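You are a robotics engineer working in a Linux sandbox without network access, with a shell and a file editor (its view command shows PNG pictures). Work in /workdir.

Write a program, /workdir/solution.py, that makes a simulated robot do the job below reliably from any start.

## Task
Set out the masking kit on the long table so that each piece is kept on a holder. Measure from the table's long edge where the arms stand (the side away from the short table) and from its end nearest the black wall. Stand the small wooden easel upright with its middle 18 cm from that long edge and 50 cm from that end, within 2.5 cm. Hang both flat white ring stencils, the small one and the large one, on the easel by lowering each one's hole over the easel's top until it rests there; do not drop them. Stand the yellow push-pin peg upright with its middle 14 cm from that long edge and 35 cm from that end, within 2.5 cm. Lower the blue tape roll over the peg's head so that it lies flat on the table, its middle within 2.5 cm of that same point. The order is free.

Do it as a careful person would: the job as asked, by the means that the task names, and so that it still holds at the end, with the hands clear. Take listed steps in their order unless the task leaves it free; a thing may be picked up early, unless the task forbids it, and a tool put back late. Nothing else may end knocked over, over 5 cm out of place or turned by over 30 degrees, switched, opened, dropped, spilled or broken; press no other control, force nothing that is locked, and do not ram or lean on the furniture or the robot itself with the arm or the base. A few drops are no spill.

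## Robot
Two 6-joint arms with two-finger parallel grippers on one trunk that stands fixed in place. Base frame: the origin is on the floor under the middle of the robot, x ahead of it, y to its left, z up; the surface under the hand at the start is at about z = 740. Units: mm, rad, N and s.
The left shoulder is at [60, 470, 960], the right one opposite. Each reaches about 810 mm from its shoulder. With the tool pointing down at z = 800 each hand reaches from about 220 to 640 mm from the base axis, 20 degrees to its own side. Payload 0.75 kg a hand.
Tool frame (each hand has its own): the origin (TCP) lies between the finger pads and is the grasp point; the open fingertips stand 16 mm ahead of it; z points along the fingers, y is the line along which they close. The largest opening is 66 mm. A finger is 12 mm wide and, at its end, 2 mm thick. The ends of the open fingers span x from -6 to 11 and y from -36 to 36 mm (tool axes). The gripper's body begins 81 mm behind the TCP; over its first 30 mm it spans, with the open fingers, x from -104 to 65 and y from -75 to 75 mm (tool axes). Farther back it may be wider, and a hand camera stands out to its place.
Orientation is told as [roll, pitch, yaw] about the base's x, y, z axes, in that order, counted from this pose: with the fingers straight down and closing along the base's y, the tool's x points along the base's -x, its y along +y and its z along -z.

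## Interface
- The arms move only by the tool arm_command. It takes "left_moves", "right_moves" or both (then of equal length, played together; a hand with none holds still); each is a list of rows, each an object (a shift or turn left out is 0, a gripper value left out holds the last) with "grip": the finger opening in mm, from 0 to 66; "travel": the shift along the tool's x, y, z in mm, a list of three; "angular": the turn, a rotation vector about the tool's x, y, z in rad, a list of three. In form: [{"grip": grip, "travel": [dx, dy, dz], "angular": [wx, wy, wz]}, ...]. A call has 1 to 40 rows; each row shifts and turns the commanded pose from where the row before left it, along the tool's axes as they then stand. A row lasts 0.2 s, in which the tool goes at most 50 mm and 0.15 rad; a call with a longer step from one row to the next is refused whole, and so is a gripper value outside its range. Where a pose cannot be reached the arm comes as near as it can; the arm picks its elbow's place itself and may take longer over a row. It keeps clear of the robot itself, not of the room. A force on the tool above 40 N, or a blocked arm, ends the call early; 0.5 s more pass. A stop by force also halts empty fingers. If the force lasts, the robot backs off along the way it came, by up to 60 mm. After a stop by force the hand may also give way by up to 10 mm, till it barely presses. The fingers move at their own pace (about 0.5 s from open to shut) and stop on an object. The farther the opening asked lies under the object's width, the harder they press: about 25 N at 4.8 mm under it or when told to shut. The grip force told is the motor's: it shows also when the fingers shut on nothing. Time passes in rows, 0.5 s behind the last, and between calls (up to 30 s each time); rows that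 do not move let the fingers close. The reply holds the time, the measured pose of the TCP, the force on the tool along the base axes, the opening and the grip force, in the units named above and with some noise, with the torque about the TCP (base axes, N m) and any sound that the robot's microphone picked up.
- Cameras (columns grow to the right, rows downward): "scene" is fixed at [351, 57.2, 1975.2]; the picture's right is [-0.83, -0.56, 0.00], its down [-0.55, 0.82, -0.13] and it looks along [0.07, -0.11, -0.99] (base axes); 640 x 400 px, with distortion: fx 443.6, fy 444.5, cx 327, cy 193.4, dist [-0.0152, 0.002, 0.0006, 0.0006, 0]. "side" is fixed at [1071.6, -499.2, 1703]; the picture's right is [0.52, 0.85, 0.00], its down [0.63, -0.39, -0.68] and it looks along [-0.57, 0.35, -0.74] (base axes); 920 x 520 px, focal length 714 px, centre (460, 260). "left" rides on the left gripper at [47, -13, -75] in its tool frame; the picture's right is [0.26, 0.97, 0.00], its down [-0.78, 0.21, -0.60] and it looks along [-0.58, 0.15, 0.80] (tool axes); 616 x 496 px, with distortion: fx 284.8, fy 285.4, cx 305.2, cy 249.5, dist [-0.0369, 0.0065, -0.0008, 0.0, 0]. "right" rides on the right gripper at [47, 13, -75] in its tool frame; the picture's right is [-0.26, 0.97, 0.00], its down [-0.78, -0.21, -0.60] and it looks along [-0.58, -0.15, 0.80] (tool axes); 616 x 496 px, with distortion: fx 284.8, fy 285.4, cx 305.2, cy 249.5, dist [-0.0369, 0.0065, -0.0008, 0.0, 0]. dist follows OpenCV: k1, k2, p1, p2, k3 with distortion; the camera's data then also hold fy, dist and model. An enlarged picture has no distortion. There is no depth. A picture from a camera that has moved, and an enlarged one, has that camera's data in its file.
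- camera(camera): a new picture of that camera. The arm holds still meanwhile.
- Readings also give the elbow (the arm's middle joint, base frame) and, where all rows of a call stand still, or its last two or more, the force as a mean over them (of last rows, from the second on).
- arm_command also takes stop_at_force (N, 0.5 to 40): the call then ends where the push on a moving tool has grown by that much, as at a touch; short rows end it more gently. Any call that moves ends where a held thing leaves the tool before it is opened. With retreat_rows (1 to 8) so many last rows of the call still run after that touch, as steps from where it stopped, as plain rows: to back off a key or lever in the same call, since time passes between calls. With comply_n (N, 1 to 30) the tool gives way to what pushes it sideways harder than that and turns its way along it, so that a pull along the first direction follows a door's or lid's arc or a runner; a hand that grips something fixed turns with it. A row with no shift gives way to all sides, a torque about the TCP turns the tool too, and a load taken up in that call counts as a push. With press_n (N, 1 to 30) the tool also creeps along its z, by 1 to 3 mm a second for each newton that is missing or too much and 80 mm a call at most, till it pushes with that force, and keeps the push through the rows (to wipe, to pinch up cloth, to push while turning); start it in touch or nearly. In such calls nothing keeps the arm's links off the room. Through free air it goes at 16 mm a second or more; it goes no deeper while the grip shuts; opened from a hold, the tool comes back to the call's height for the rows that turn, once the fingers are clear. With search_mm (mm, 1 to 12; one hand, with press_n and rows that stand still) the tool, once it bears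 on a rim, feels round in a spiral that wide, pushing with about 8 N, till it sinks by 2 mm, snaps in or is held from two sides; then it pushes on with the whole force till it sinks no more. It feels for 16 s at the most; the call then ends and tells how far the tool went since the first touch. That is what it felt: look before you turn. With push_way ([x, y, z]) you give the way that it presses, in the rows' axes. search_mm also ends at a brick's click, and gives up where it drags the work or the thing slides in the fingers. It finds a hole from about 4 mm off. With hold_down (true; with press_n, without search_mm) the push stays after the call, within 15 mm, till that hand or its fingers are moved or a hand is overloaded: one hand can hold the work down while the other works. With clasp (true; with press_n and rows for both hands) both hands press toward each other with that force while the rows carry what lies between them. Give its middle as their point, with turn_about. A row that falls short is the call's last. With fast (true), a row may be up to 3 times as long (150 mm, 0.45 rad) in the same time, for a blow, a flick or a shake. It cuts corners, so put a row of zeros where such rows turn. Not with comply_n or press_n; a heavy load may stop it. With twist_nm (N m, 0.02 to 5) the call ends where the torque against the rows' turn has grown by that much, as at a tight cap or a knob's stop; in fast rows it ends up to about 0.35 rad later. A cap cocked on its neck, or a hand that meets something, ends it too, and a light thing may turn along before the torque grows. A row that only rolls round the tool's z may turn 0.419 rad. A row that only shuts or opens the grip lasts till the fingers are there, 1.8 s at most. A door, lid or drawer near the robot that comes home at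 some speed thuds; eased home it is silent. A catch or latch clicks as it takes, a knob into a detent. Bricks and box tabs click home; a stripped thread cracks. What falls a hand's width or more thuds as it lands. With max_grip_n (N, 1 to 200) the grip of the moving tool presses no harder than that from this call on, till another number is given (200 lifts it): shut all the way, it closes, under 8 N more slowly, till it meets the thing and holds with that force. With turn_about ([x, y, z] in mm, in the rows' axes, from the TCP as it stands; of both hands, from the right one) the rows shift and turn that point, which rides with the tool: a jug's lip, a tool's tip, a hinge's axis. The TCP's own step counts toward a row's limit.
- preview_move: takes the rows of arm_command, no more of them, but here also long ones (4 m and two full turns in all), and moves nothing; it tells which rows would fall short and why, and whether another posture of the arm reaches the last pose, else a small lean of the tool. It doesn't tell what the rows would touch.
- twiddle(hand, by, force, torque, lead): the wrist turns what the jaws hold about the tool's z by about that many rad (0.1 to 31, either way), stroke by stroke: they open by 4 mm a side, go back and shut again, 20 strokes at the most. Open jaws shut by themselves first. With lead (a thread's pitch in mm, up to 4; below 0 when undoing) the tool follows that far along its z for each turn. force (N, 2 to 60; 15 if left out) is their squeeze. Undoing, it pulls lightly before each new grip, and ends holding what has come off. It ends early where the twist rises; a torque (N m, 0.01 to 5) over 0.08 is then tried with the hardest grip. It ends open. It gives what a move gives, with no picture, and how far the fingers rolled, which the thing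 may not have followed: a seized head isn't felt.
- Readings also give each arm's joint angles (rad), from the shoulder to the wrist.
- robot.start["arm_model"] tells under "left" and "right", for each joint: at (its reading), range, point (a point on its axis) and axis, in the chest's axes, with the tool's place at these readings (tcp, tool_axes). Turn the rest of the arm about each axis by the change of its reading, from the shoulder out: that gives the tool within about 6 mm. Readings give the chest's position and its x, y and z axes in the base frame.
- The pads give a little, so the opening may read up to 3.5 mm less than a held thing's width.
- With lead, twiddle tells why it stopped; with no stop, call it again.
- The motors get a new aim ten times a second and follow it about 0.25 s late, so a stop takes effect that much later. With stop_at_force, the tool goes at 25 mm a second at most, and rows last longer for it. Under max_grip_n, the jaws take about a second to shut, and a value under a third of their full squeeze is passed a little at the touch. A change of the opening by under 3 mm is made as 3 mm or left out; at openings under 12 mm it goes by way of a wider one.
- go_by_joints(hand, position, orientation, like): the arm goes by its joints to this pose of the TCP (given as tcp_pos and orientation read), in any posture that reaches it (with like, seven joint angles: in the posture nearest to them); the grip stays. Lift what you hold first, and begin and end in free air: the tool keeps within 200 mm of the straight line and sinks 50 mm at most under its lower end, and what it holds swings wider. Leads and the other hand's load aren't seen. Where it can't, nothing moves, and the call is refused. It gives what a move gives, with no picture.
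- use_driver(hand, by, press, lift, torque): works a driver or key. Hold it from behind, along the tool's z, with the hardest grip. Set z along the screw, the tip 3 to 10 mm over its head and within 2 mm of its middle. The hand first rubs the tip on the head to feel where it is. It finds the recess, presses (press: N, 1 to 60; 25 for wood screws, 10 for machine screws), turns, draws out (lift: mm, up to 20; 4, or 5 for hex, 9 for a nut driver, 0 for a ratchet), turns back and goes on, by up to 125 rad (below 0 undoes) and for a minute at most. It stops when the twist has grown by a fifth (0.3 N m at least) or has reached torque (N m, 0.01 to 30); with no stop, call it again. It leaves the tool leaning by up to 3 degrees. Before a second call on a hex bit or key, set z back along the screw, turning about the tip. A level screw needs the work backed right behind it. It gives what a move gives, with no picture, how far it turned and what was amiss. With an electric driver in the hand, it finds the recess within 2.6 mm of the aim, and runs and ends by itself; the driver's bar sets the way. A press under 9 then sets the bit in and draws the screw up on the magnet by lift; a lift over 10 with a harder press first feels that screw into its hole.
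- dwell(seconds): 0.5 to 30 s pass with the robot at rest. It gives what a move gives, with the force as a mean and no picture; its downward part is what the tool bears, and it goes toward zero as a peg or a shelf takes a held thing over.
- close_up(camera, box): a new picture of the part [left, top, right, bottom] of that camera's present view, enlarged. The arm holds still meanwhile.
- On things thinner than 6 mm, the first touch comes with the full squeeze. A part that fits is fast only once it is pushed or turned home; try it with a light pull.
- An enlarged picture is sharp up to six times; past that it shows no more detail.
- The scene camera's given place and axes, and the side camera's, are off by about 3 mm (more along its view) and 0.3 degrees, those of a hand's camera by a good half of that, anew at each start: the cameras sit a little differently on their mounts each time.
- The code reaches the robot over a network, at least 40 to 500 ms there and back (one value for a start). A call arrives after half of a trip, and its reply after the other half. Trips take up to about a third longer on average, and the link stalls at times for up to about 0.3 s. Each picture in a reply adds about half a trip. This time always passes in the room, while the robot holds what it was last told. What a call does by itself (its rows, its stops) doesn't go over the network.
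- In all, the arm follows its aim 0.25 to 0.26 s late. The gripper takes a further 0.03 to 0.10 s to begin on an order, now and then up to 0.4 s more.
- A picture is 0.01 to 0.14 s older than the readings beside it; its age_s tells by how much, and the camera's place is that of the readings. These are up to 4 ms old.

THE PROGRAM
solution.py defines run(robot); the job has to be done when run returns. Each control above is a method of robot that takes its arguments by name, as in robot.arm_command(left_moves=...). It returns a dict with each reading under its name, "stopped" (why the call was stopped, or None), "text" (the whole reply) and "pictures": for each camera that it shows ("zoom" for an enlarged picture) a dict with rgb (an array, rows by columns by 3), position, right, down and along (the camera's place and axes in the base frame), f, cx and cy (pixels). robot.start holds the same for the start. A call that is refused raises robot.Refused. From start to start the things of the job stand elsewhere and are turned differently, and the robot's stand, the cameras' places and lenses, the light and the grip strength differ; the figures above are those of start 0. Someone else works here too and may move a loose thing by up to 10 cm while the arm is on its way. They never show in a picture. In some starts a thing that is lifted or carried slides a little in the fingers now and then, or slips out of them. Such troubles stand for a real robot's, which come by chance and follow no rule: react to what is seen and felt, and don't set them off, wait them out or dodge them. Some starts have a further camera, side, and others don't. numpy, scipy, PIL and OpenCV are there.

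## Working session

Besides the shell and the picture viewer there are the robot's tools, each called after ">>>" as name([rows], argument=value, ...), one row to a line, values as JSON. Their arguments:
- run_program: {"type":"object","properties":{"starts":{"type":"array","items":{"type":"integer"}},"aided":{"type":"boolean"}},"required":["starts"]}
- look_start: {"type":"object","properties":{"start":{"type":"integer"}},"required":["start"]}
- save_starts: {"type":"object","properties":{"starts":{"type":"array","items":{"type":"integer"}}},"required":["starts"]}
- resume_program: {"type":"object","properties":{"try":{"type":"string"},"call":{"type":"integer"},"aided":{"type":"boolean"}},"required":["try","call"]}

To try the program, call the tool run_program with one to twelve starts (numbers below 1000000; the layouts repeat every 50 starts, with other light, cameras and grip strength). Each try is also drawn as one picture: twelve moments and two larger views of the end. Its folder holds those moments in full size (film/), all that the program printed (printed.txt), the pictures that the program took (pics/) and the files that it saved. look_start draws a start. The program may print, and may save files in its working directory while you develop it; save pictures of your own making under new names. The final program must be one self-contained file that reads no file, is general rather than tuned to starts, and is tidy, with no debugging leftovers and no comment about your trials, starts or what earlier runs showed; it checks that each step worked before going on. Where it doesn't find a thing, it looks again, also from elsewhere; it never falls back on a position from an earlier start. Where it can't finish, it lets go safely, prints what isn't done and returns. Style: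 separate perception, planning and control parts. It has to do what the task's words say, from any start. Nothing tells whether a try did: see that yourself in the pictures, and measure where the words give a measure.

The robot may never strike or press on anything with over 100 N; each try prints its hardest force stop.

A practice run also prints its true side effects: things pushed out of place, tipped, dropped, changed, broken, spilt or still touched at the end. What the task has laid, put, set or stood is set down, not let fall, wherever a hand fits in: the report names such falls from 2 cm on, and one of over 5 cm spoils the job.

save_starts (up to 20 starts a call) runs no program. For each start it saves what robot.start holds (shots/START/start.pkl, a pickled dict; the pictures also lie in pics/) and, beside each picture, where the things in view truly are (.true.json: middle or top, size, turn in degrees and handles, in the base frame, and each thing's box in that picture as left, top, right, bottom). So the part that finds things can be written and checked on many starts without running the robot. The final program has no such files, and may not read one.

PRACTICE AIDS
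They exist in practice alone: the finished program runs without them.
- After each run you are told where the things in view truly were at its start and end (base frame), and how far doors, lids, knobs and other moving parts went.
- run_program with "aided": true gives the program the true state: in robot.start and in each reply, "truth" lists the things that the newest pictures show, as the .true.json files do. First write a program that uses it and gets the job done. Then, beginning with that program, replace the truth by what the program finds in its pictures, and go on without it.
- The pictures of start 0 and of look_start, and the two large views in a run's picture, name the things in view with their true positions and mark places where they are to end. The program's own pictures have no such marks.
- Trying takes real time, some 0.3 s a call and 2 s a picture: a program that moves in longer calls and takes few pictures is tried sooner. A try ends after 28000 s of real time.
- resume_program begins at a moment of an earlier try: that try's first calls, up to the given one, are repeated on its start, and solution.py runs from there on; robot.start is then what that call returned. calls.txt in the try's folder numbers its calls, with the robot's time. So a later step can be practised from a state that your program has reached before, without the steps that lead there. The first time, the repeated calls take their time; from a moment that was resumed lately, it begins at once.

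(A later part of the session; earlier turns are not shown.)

```bash
cd /workdir; for d in runs/015_start51 runs/015_start64 runs/015_start66; do echo == $d; awk '/INJECT/{f=1} f' $d/log.txt | sed '/SETBACK/q' | grep -v "picture\|  left \|  right " | cut -c1-105 | tail -62 | grep -v "truth" | sed 's/ d \[.*//' | tail -42; done
```

```text
== runs/015_start51
[ 666.4]   fit#676 easel sup 0.29 vis 0.35 mis 1.32 [692.4  49.8  30.1] yaw 21 tilt 98.8
[ 666.4]   fit#677 easel sup 0.23 vis 0.22 mis 1.29 [707.7  29.5  30.1] yaw 125 tilt 98.8
[ 666.4]   fit#678 easel sup 0.24 vis 0.64 mis 1.34 [458.   67.1  30.1] yaw -29 tilt 98.8
[ 666.4]   fit#679 easel sup 0.09 vis 0.46 mis 1.48 [564.3  95.4  30.1] yaw -108 tilt 98.8
[ 666.4]   fit#680 large ring sup 0.00 vis 0.00 mis 0.00 [554.5  62.9  31.4] yaw 0 tilt 0.0
[ 666.4]   fit#681 large ring sup 0.14 vis 0.44 mis 1.49 [ 242.7 -274.8   -0. ] yaw -0 tilt 0.0
[ 666.4]   fit#682 large ring sup 0.34 vis 0.46 mis 1.28 [ 655.7 -269.7   -0. ] yaw -0 tilt 0.0
[ 666.4]   fit#683 large ring sup 0.28 vis 0.59 mis 1.31 [ 529.1 -326.8   -0.1] yaw 0 tilt 0.0
[ 666.4]   fit#684 easel sup 0.00 vis 0.00 mis 0.00 [513.9  42.    0. ] yaw -150 tilt 0.0
[ 666.4]   fit#685 large ring sup 0.37 vis 0.36 mis 1.22 [554.7  64.4  33.5] yaw 0 tilt 5.3
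[ 666.4]   fit#686 large ring sup 0.43 vis 0.66 mis 1.17 [519.4  63.    0.1] yaw 0 tilt 0.0
[ 666.4]   fit#687 large ring sup 0.40 vis 0.65 mis 1.22 [ 564.8 -120.7    0. ] yaw 0 tilt 0.0
[ 666.4]   fit#688 large ring sup 0.34 vis 0.74 mis 1.28 [ 492.9 -121.     0. ] yaw 0 tilt 0.0
[ 666.4]   fit#689 easel sup 0.43 vis 0.37 mis 1.11 [516.8  34.8  -0.1] yaw -151 tilt 0.0
[ 666.4]   fit#690 easel sup 0.53 vis 0.31 mis 1.06 [540.3 141.9  -0. ] yaw -109 tilt 0.1
[ 666.4]   fit#691 easel sup 0.55 vis 0.32 mis 1.06 [540.4 141.7   0. ] yaw -109 tilt 0.1
[ 666.4]   fit#692 easel sup 0.51 vis 0.27 mis 1.12 [546.5 161.4  -0.1] yaw -110 tilt 0.0
[ 666.4]   fit#693 easel sup 0.53 vis 0.31 mis 0.86 [503.2 194.5  61.1] yaw 71 tilt 113.7
[ 666.4]   fit#694 easel sup 0.57 vis 0.29 mis 0.80 [512.3 220.7  61.1] yaw 72 tilt 113.7
[ 666.4]   fit#695 easel sup 0.57 vis 0.30 mis 0.87 [546.5 152.7  61.1] yaw 177 tilt 113.7
[ 666.4]   fit#696 easel sup 0.58 vis 0.36 mis 0.90 [580.1 267.2  30. ] yaw 89 tilt 98.8
[ 666.4]   fit#697 easel sup 0.53 vis 0.37 mis 0.92 [573.8 248.8  30. ] yaw 89 tilt 98.8
[ 666.4]   fit#698 easel sup 0.53 vis 0.33 mis 0.92 [584.7 282.   30. ] yaw 90 tilt 98.8
[ 666.4]   fit#699 easel sup 0.70 vis 0.34 mis 0.73 [535.6 136.4  30.2] yaw 53 tilt 98.8
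[ 666.4]   fit#700 easel sup 0.24 vis 0.24 mis 1.31 [506.3  11.   30.1] yaw 38 tilt 98.8
[ 666.4]   fit#701 easel sup 0.73 vis 0.33 mis 0.68 [536.9 140.   30.1] yaw 53 tilt 98.8
[ 666.4]   fit#702 large ring sup 0.30 vis 0.83 mis 1.35 [556.4  52.2  28.8] yaw 0 tilt 6.2
[ 666.4]   fit#703 large ring sup 0.36 vis 0.61 mis 1.26 [498.9  94.7  -0. ] yaw -0 tilt 0.0
[ 666.4]   fit#704 large ring sup 0.40 vis 0.47 mis 1.27 [565.5 -50.3   0. ] yaw 0 tilt 0.0
[ 666.4]   fit#705 large ring sup 0.24 vis 0.78 mis 1.36 [566.1   9.4   0.1] yaw 0 tilt 0.0
[ 666.4]   fit#706 large ring sup 0.07 vis 0.45 mis 1.55 [541.4 152.1  62.8] yaw 0 tilt 0.4
[ 666.4] SURVEY 
      tape roll: [ 496.2 -232.7   -0.6] yaw -135 tilt 0.2 
      peg: [ 471.8 -109.1   -0. ] yaw 0 tilt 0.1 
      small ring: [ 640.8 -124.7   -0. ] yaw -0 tilt 0.0 
      easel: [536.9 140.   30.1] yaw 53 tilt 98.8
[ 666.4] PLAN easel  ('left', 6.6, 0.2, 'lean 50', '[536.9 140.   30.1] yaw 53 tilt 98.8')
[ 700.2]   fit#707 tape roll sup 1.00 vis 1.00 mis 0.38 [ 496.2 -232.8   -0.6] yaw -135 tilt 0.2
[ 700.2]   fit#708 peg sup 0.79 vis 0.85 mis 0.87 [ 469.3 -110.8   -0.1] yaw 0 tilt 0.1
[ 700.2]   fit#709 small ring sup 0.59 vis 1.00 mis 1.07 [ 643.5 -129.1   -0.1] yaw -0 tilt 0.0
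[ 700.2]   fit#710 easel sup 0.03 vis 0.42 mis 1.57 [540.  143.6  30.1] yaw 51 tilt 98.8
[ 700.2] SETBACK the easel is no longer where it was
== runs/015_start64
[ 501.5]   fit#309 easel sup 0.25 vis 0.43 mis 1.26 [462.5  11.2  30.1] yaw 112 tilt 98.8
[ 501.5]   fit#310 easel sup 0.19 vis 0.53 mis 1.44 [500.5   3.3  30. ] yaw 110 tilt 98.9
[ 501.5]   fit#311 small ring sup 0.00 vis 0.00 mis 0.00 [483.   67.2  75.3] yaw 0 tilt 0.0
[ 501.5]   fit#312 small ring sup 0.45 vis 0.62 mis 1.11 [ 769.3 -255.2    0. ] yaw 0 tilt 0.0
[ 501.5]   fit#313 small ring sup 0.51 vis 0.80 mis 1.12 [ 555.6 -346.5    0. ] yaw 0 tilt 0.0
[ 501.5]   fit#314 small ring sup 0.27 vis 0.54 mis 1.32 [ 454.9 -344.2    0. ] yaw -0 tilt 0.0
[ 501.5]   fit#315 easel sup 0.00 vis 0.00 mis 0.00 [449.  40.   0.] yaw -30 tilt 0.0
[ 501.5]   fit#316 small ring sup 0.29 vis 0.47 mis 1.34 [475.1  61.   66.9] yaw 0 tilt 2.9
[ 501.5]   fit#317 small ring sup 0.44 vis 0.74 mis 1.19 [460.9  74.7   0. ] yaw 0 tilt 0.0
[ 501.5]   fit#318 small ring sup 0.46 vis 0.59 mis 1.20 [652.  -51.8   0. ] yaw 0 tilt 0.0
[ 501.5]   fit#319 small ring sup 0.41 vis 0.58 mis 1.11 [460.4   1.    0. ] yaw -0 tilt 0.0
[ 501.5]   fit#320 easel sup 0.67 vis 0.62 mis 0.88 [449.4  42.5  -0.3] yaw -30 tilt 0.1
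[ 501.5]   fit#321 easel sup 0.67 vis 0.62 mis 0.88 [449.4  42.5  -0.3] yaw -30 tilt 0.1
[ 501.5]   fit#322 easel sup 0.46 vis 0.49 mis 1.10 [452.7 145.1  -0. ] yaw -98 tilt 0.1
[ 501.5]   fit#323 easel sup 0.61 vis 0.36 mis 0.85 [454.6 133.7   0. ] yaw 60 tilt 0.1
[ 501.5]   fit#324 easel sup 0.43 vis 0.37 mis 1.09 [ 422.7 -104.8   61.1] yaw 164 tilt 113.8
[ 501.5]   fit#325 easel sup 0.45 vis 0.46 mis 1.06 [ 443.6 -108.3   61.1] yaw 176 tilt 113.8
[ 501.5]   fit#326 easel sup 0.59 vis 0.48 mis 0.83 [ 452.6 -109.    61.1] yaw -177 tilt 113.8
[ 501.5]   fit#327 easel sup 0.44 vis 0.43 mis 1.08 [472.2 306.6  30.1] yaw 101 tilt 98.8
[ 501.5]   fit#328 easel sup 0.42 vis 0.45 mis 1.08 [470.3 291.4  30.1] yaw 101 tilt 98.8
[ 501.5]   fit#329 easel sup 0.45 vis 0.32 mis 0.99 [495.  271.3  30.1] yaw 111 tilt 98.8
[ 501.5]   fit#330 easel sup 0.64 vis 0.32 mis 0.86 [505.5 152.2  30.1] yaw 78 tilt 98.8
[ 501.5]   fit#331 easel sup 0.48 vis 0.33 mis 1.05 [515.2 204.4  30.1] yaw -142 tilt 98.8
[ 501.5]   fit#332 easel sup 0.17 vis 0.29 mis 1.36 [449.5  14.3  30.1] yaw 49 tilt 98.8
[ 501.5]   fit#333 small ring sup 0.05 vis 0.22 mis 1.54 [489.2  63.6  73.5] yaw 0 tilt 4.2
[ 501.5]   fit#334 small ring sup 0.40 vis 0.47 mis 1.25 [509.7  -7.7   0. ] yaw -0 tilt 0.0
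[ 501.5]   fit#335 small ring sup 0.31 vis 0.57 mis 1.28 [675.2 -91.9  -0. ] yaw 0 tilt 0.0
[ 501.5]   fit#336 small ring sup 0.37 vis 0.48 mis 1.20 [394.  -28.6   0. ] yaw 0 tilt 0.0
[ 501.5]   fit#337 small ring sup 0.44 vis 0.09 mis 1.09 [444.   29.5  73.4] yaw 0 tilt 13.5
[ 501.5] SURVEY 
      tape roll: [432.8 -77.8  -0.2] yaw -150 tilt 0.0 
      peg: [438.2 -74.8   0. ] yaw 15 tilt 0.2 
      large ring: [ 435.7 -490.     0. ] yaw -0 tilt 0.0 
      easel: [449.4  42.5  -0.3] yaw -30 tilt 0.1
[ 501.5] PLAN peg  None
[ 501.5] PLAN large ring  ('right', 20.0, 2.0, 'lean 30', '[ 435.7 -490.     0. ] yaw 45 tilt 0.0')
[ 536.1]   fit#338 tape roll sup 1.00 vis 1.00 mis 0.47 [432.8 -77.5  -0.2] yaw -150 tilt 0.0
[ 536.1]   fit#339 peg sup 1.00 vis 0.83 mis 0.36 [437.7 -73.5   0. ] yaw 15 tilt 0.2
[ 536.1]   fit#340 easel sup 0.50 vis 0.78 mis 0.95 [449.7  41.4  -0.2] yaw -29 tilt 0.1
[ 536.1]   fit#341 large ring sup 0.12 vis 0.27 mis 1.45 [ 427.4 -494.4    0. ] yaw 45 tilt 0.0
[ 540.9]   fit#342 large ring sup 0.12 vis 0.53 mis 1.52 [ 442.9 -504.6   -0.2] yaw 45 tilt 0.0
[ 540.9] SETBACK the large ring is no longer where it was
== runs/015_start66
[ 433.5]   fit#288 easel sup 0.31 vis 0.40 mis 1.22 [442.7  64.   -0. ] yaw -60 tilt 0.0
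[ 433.5]   fit#289 easel sup 0.19 vis 0.42 mis 1.43 [453.8  38.4  61.1] yaw 161 tilt 113.7
[ 433.5]   fit#290 easel sup 0.09 vis 0.33 mis 1.50 [492.7  69.1  61.1] yaw -105 tilt 113.7
[ 433.5]   fit#291 easel sup 0.21 vis 0.45 mis 1.37 [436.7  27.1  61.1] yaw 152 tilt 113.7
[ 433.5]   fit#292 easel sup 0.31 vis 0.23 mis 1.29 [457.7  38.6  30.1] yaw -76 tilt 98.8
[ 433.5]   fit#293 easel sup 0.13 vis 0.60 mis 1.46 [427.6  89.5  30.2] yaw 174 tilt 98.8
[ 433.5]   fit#294 easel sup 0.11 vis 0.40 mis 1.48 [473.6 143.9  30.1] yaw 86 tilt 98.8
[ 433.5]   fit#295 easel sup 0.20 vis 0.29 mis 1.37 [479.   38.9  30.1] yaw 100 tilt 98.8
[ 433.5]   fit#296 easel sup 0.20 vis 0.36 mis 1.40 [501.2  52.7  30.1] yaw 130 tilt 98.8
[ 433.5]   fit#297 easel sup 0.20 vis 0.30 mis 1.43 [478.4  39.6  30.1] yaw 99 tilt 98.8
[ 433.5]   fit#298 small ring sup 0.00 vis 0.00 mis 0.00 [477.9 136.1  78. ] yaw 0 tilt 0.0
[ 433.5]   fit#299 small ring sup 0.33 vis 0.50 mis 1.25 [ 223.6 -257.1   -0. ] yaw 0 tilt 0.0
[ 433.5]   fit#300 small ring sup 0.31 vis 0.54 mis 1.26 [ 560.3 -325.6   -0. ] yaw -0 tilt 0.0
[ 433.5]   fit#301 small ring sup 0.36 vis 0.55 mis 1.20 [ 586.  -318.6   -0. ] yaw 0 tilt 0.0
[ 433.5]   fit#302 large ring sup 0.00 vis 0.00 mis 0.00 [478.3 137.3  39.6] yaw 0 tilt 0.0
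[ 433.5]   fit#303 large ring sup 0.32 vis 0.49 mis 1.35 [ 585.9 -318.3   -0. ] yaw 0 tilt 0.0
[ 433.5]   fit#304 large ring sup 0.27 vis 0.53 mis 1.30 [ 230.9 -279.7    0.1] yaw 0 tilt 0.0
[ 433.5]   fit#305 large ring sup 0.41 vis 0.46 mis 1.24 [ 543.  -317.5   -0. ] yaw -0 tilt 0.0
[ 433.5]   fit#306 easel sup 0.00 vis 0.00 mis 0.00 [452.5  83.3   0. ] yaw 75 tilt 0.0
[ 433.5]   fit#307 small ring sup 0.64 vis 0.15 mis 1.00 [484.5 136.5  78.1] yaw 0 tilt 8.8
[ 433.5]   fit#308 small ring sup 0.66 vis 0.71 mis 0.83 [440.8 215.7   0.1] yaw -0 tilt 0.1
[ 433.5]   fit#309 small ring sup 0.54 vis 0.52 mis 0.99 [479.6  51.2   0. ] yaw 0 tilt 0.0
[ 433.5]   fit#310 small ring sup 0.48 vis 0.44 mis 1.07 [361.7 182.1  -0. ] yaw 0 tilt 0.0
[ 433.5]   fit#311 large ring sup 0.44 vis 0.19 mis 1.10 [482.7 135.1  36.1] yaw 0 tilt 6.3
[ 433.5]   fit#312 large ring sup 0.79 vis 0.40 mis 0.85 [444.3 132.   -0. ] yaw 0 tilt 0.1
[ 433.5]   fit#313 large ring sup 0.54 vis 0.41 mis 1.07 [449.8  27.1  -0. ] yaw 0 tilt 0.0
[ 433.5]   fit#314 large ring sup 0.42 vis 0.57 mis 1.19 [593.7 -75.9  -0.1] yaw -0 tilt 0.0
[ 433.5]   fit#315 easel sup 1.00 vis 0.17 mis 0.39 [446.9  86.8   0. ] yaw 74 tilt 0.1
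[ 433.5] SURVEY 
      tape roll: [ 426.3 -111.     0.3] yaw -120 tilt 0.2 
      peg: [ 428.6 -108.3   -0. ] yaw -0 tilt 0.1 
      small ring: [440.8 215.7   0.1] yaw -0 tilt 0.1 
      large ring: [444.3 132.   -0. ] yaw 0 tilt 0.1 
      easel: [446.9  86.8   0. ] yaw 74 tilt 0.1
[ 433.5] PLAN peg  None
[ 433.5] PLAN large ring  ('left', 20.0, 2.0, 'lean 30', '[444.3 132.   -0. ] yaw 150 tilt 0.1')
[ 467.8]   fit#316 tape roll sup 0.95 vis 0.95 mis 0.51 [ 426.2 -111.2    0.3] yaw -120 tilt 0.2
[ 467.8]   fit#317 peg sup 0.98 vis 0.62 mis 0.43 [ 425.1 -114.1   -0. ] yaw -0 tilt 0.1
[ 467.8]   fit#318 small ring sup 0.13 vis 0.40 mis 1.45 [435.8 207.8   0.1] yaw -0 tilt 0.1
[ 467.8]   fit#319 easel sup 0.50 vis 0.52 mis 0.98 [447.2  89.7   0. ] yaw 86 tilt 0.1
[ 467.8]   fit#320 large ring sup 0.05 vis 0.69 mis 1.55 [441.2 144.2  -0.1] yaw 150 tilt 0.0
[ 467.8] SETBACK the large ring is no longer where it was
```

```bash
cd /workdir; ls; wc -l src/*.py; cat dev/build.sh; cat src/60_job.py
```

```text
__pycache__
dev
pics
runs
shots
solution.py
src
start0
tri.py
viz
  217 src/10_basics.py
  189 src/15_models.py
  201 src/20_view.py
  145 src/30_things.py
   46 src/35_cameras.py
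  348 src/40_planning.py
  181 src/50_control.py
  252 src/60_job.py
 1579 total
#!/bin/bash
cd /workdir
if [ "$1" = final ]; then cat src/*.py > solution.py; else cat src/*.py dev/hooks.py $1 > solution.py; fi
python -m py_compile solution.py && wc -l solution.py


# ======================================================================================
# The job
# ======================================================================================

class Job:
    """Surveys the table, makes the next move, and repeats until nothing is left to do."""

    MAX_MOVES = 20
    # Where a hand looks at the table from: x, y to its own side, lean, roll.
    LOOKOUTS = ((520, 260, 0.5, -2.7), (420, 40, 0.2, -1.5), (320, 380, 0, 0),
                (460, 220, 0.2, 1.4), (520, 60, 0.6, 2.7))

    def __init__(self, robot):
        self.arms = [Arm(robot, hand) for hand in HANDS]
        self.cameras = Cameras(robot, self.arms)
        self.agenda, self.things, self.expected = None, {}, {}
        self.failures, self.set_aside = collections.Counter(), set()
        self.carrier = None

    def others(self, shape):
        return {other: frame for other, frame in self.things.items() if other is not shape}

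    def park(self):
        for arm in self.arms:
            arm.park()

    def tour(self):
        """Each hand in turn looks at the table from all its lookouts."""
        looks = []
        for arm in self.arms:
            side = np.sign(arm.kin.shoulder[1])
            for x, y, lean, roll in self.LOOKOUTS:
                tool = arm.kin.pointing([x, side * y, TABLE_Z + 230], lean, side * roll)
                arm.jump(arm.kin.solve(tool))
                looks.append((arm, self.cameras.hand_view(arm)))
            arm.park()
        return looks

    def learn_table(self):
        """Maps the table, calibrates the arms in that map and finds the marks."""
        self.park()
        table_map, views, sightings = TableMap(self.cameras.quarters()), [], []
        for arm, view in self.tour():
            matches = register(table_map, view)
            if matches is not None:
                views.append(view)
                sightings.append((arm, view.joints, matches))
        errors = calibrate(self.arms, sightings)
        good = [index for index, error in enumerate(errors) if error < 3]
        if any(sum(sightings[index][0] is arm for index in good) < 3 for arm in self.arms):
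            raise Setback("a hand camera does not match the table")
        calibrate(self.arms, [sightings[index] for index in good])
        self.agenda = Agenda(table_map.find_corner([views[index] for index in good]))

    def guesses(self, shape, look):
        """Poses in which a thing may be, the likeliest first; `look` gives a view to search."""
        if shape in self.expected:
            yield self.expected[shape]
        for rest in shape.rests:
            yield from search_table(shape, rest, look().without(self.things))
        if shape in RINGS and EASEL in self.things:
            yield hanging_move(shape, self.things).goals[0]

    def examine(self, shape, guess, view):
        """What a view shows of a thing near a guessed pose."""
        view = view.without(self.things)
        if shape in RINGS and guess[2, 3] > TABLE_Z + 12:
            return fit_pose(shape, pose(place=guess[:3, 3]), view, HANGING)
        return fit_pose(shape, shape.at_rest(guess), view)

    def locate(self, shape, look, look_closely):
        """Notes the pose of a thing that fits the pictures best, if any does well enough."""
        sightings = []
        for guess in self.guesses(shape, look):
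            sighting = self.examine(shape, guess, look_closely(shape, guess))
            may_be_covered = shape in RINGS and guess is self.expected.get(shape)
            if sighting.support > 0.65 and sighting.visible > (0.08 if may_be_covered else 0.15):
                sightings.append(sighting)
                if sighting.support > 0.8 and (shape in RINGS or is_upright(guess)):
                    break
        if sightings:
            best = min(sightings, key=lambda sighting: sighting.misfit)
            self.things[shape] = self.expected[shape] = best.frame

    def missing(self):
        """What is not found yet, first the things that may cover others."""
        return [shape for shape in reversed(KIT) if shape not in self.things]

    def survey(self):
        """Finds all things with the arms out of the way. What the scene camera does not show
        at a second look either, the hands look for."""
        self.park()
        self.things = {}
        for _ in range(2):
            overview = functools.cache(self.cameras.overview)
            for shape in self.missing():
                self.locate(shape, overview, self.cameras.close_view)
        for _, view in self.tour() if self.missing() else []:
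            for shape in self.missing():
                self.locate(shape, lambda: view, lambda *_: view)

    def watch(self, handled):
        """Makes sure that the scene camera shows the other things where they were."""
        overview = self.cameras.overview()
        for shape, frame in self.others(handled).items():
            sighting = fit_pose(shape, frame, overview.without(self.others(shape)))
            if sighting.visible > 0.45 and sighting.support < 0.35:
                raise Setback(f"the {shape.name} is no longer where it was")

    def check_place(self, arm, shape, frame):
        """Looks from the hand whether a thing is still there; gives its pose as the hand sees it."""
        view = self.cameras.hand_view(arm).without(self.others(shape))
        sighting = fit_pose(shape, frame, view)
        if sighting.visible < 0.3:
            return frame
        if sighting.support < 0.4 or apart(sighting.frame, frame) > 15:
            raise Setback(f"the {shape.name} is no longer where it was")
        return shape.at_rest(sighting.frame)

    def check_hold(self, arm, shape, hold):
        """Makes sure that a thing is in the fingers, and looks how it sits there now."""
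        if not 2 < arm.gap < hold.width + 4:
            raise Setback(f"the fingers have lost the {shape.name}")
        view = self.cameras.hand_view(arm)
        tool = arm.kin.tool(view.joints)
        sighting = fit_held(shape, tool @ inverse(hold.frame), view, tool)
        if sighting.support > 0.6 and sighting.visible > 0.1:
            hold = dataclasses.replace(hold, frame=inverse(sighting.frame) @ tool)
        self.things[shape] = tool @ inverse(hold.frame)
        return hold

    def pick(self, shape, plan):
        """Takes hold of a thing and lifts it a little; gives the hold as it has turned out."""
        arm, hold, frame = plan.arm, plan.hold, shape.at_rest(plan.start)
        approach = frame @ hold.frame @ shift(z=-APPROACH)
        arm.hover(approach)
        self.watch(shape)
        self.check_place(arm, shape, frame)
        arm.play([arm.kin.joints(approach)], 120)
        frame = self.check_place(arm, shape, frame)
        arm.follow([frame @ hold.frame @ shift(z=-25)], 70, hold.opening)
        arm.settle(2.5)
        frame = self.check_place(arm, shape, frame)
        arm.follow([frame @ hold.frame], 50)
        if shape in RINGS:
            arm.touch_down(12)
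        else:
            arm.settle(2)
        self.check_place(arm, shape, frame)
        arm.grasp()
        if abs(arm.gap - hold.width + 1.5) > 4:
            raise Setback(f"the fingers missed the {shape.name}")
        self.carrier = arm
        grip = raised(frame @ hold.frame, (arm.tool - frame @ hold.frame)[2, 3])
        arm.follow([raised(arm.tool, CARRY_HEIGHT)], 60)
        return dataclasses.replace(hold, frame=inverse(frame) @ grip)

    def bring(self, planner, arm, hold):
        """Carries the held thing over its goal, with a halt to look before the last stretch."""
        shape = planner.move.shape
        for left_to_go in (shape.radius + 50, 0):
            hold = self.check_hold(arm, shape, hold)
            self.watch(shape)
            delivery = planner.delivery(arm, hold, arm.kin.tool(arm.target) @ inverse(hold.frame))
            if delivery is None:
                raise Setback(f"there is no way to carry the {shape.name}")
            goal, path = delivery
            far = np.linalg.norm(path[:, :2, 3] - goal[:2, 3], axis=1) >= left_to_go
            if far.any():
                arm.follow(path[:np.flatnonzero(far)[-1] + 1] @ hold.frame, 150)
        return goal, path[-1], self.check_hold(arm, shape, hold)

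    def put(self, planner, arm, hold):
        """Brings the held thing to its goal, lowers it and lets go."""
        shape, base = planner.move.shape, planner.move.base
        goal, entry, hold = self.bring(planner, arm, hold)
        if base:
            seen = self.check_place(arm, base, base.at_rest(self.things[base]))
            correction = shift(*(seen - self.things[base])[:2, 3])
            goal, entry = correction @ goal, correction @ entry
            arm.follow([entry @ hold.frame], 60)
            arm.settle(2.5)
        arm.follow([raised(goal, 14) @ hold.frame], 70)
        arm.settle(2)
        hold = self.check_hold(arm, shape, hold)
        arm.follow([goal @ hold.frame], 30)
        if base is not EASEL:   # a seated ring would tip the easel if the hand still shifted
            arm.settle(2, tries=1)
        self.expected[shape], self.carrier = goal, None
        arm.set_grip(hold.width + RELEASE)
        arm.withdraw(APPROACH)

    def choose(self):
        """The planner and the plan of the next move, or None."""
        moves = self.agenda.moves(self.things)
        asides = [move for move in self.agenda.aside_moves(self.things)
                  if moves and move.shape not in self.set_aside]
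        for move in moves + asides:
            planner = Planner(self.arms, self.things, move)
            plan = planner.plan(self.failures)
            if plan is not None:
                return planner, plan
        return None

    def make_move(self, planner, plan):
        try:
            self.put(planner, plan.arm, self.pick(planner.move.shape, plan))
        except Setback:
            self.failures[plan.arm, plan.hold] += 1
            raise
        if planner.move.is_aside:
            self.set_aside.add(planner.move.shape)
        else:
            self.set_aside.clear()

    def back_off(self, arm):
        """Sets a held thing down where it was taken, lets go and lifts the hand clear."""
        if arm is self.carrier and arm.gap > 2:
            arm.retrace()
        self.carrier = None
        if arm.is_shut:
            arm.set_grip(min(arm.gap + RELEASE, FULL_OPENING))
        arm.withdraw(50)

    def recover(self):
        for arm in self.arms:
            for _ in range(0 if arm.parked else 4):
                with contextlib.suppress(Setback):
                    self.back_off(arm)
                    break

    def run(self):
        for moves_left in range(self.MAX_MOVES, -1, -1):
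            try:
                if self.agenda is None:
                    self.learn_table()
                self.survey()
                choice = self.choose() if moves_left else None
                if choice is None:
                    break
                self.make_move(*choice)
            except Setback as setback:
                print(f"Setback: {setback}.")
                self.recover()
        undone = self.agenda.undone(self.things) if self.agenda else KIT
        print("Not done: " + ", ".join(shape.name for shape in undone) if undone else "Done.")


def run(robot):
    Job(robot).run()
```

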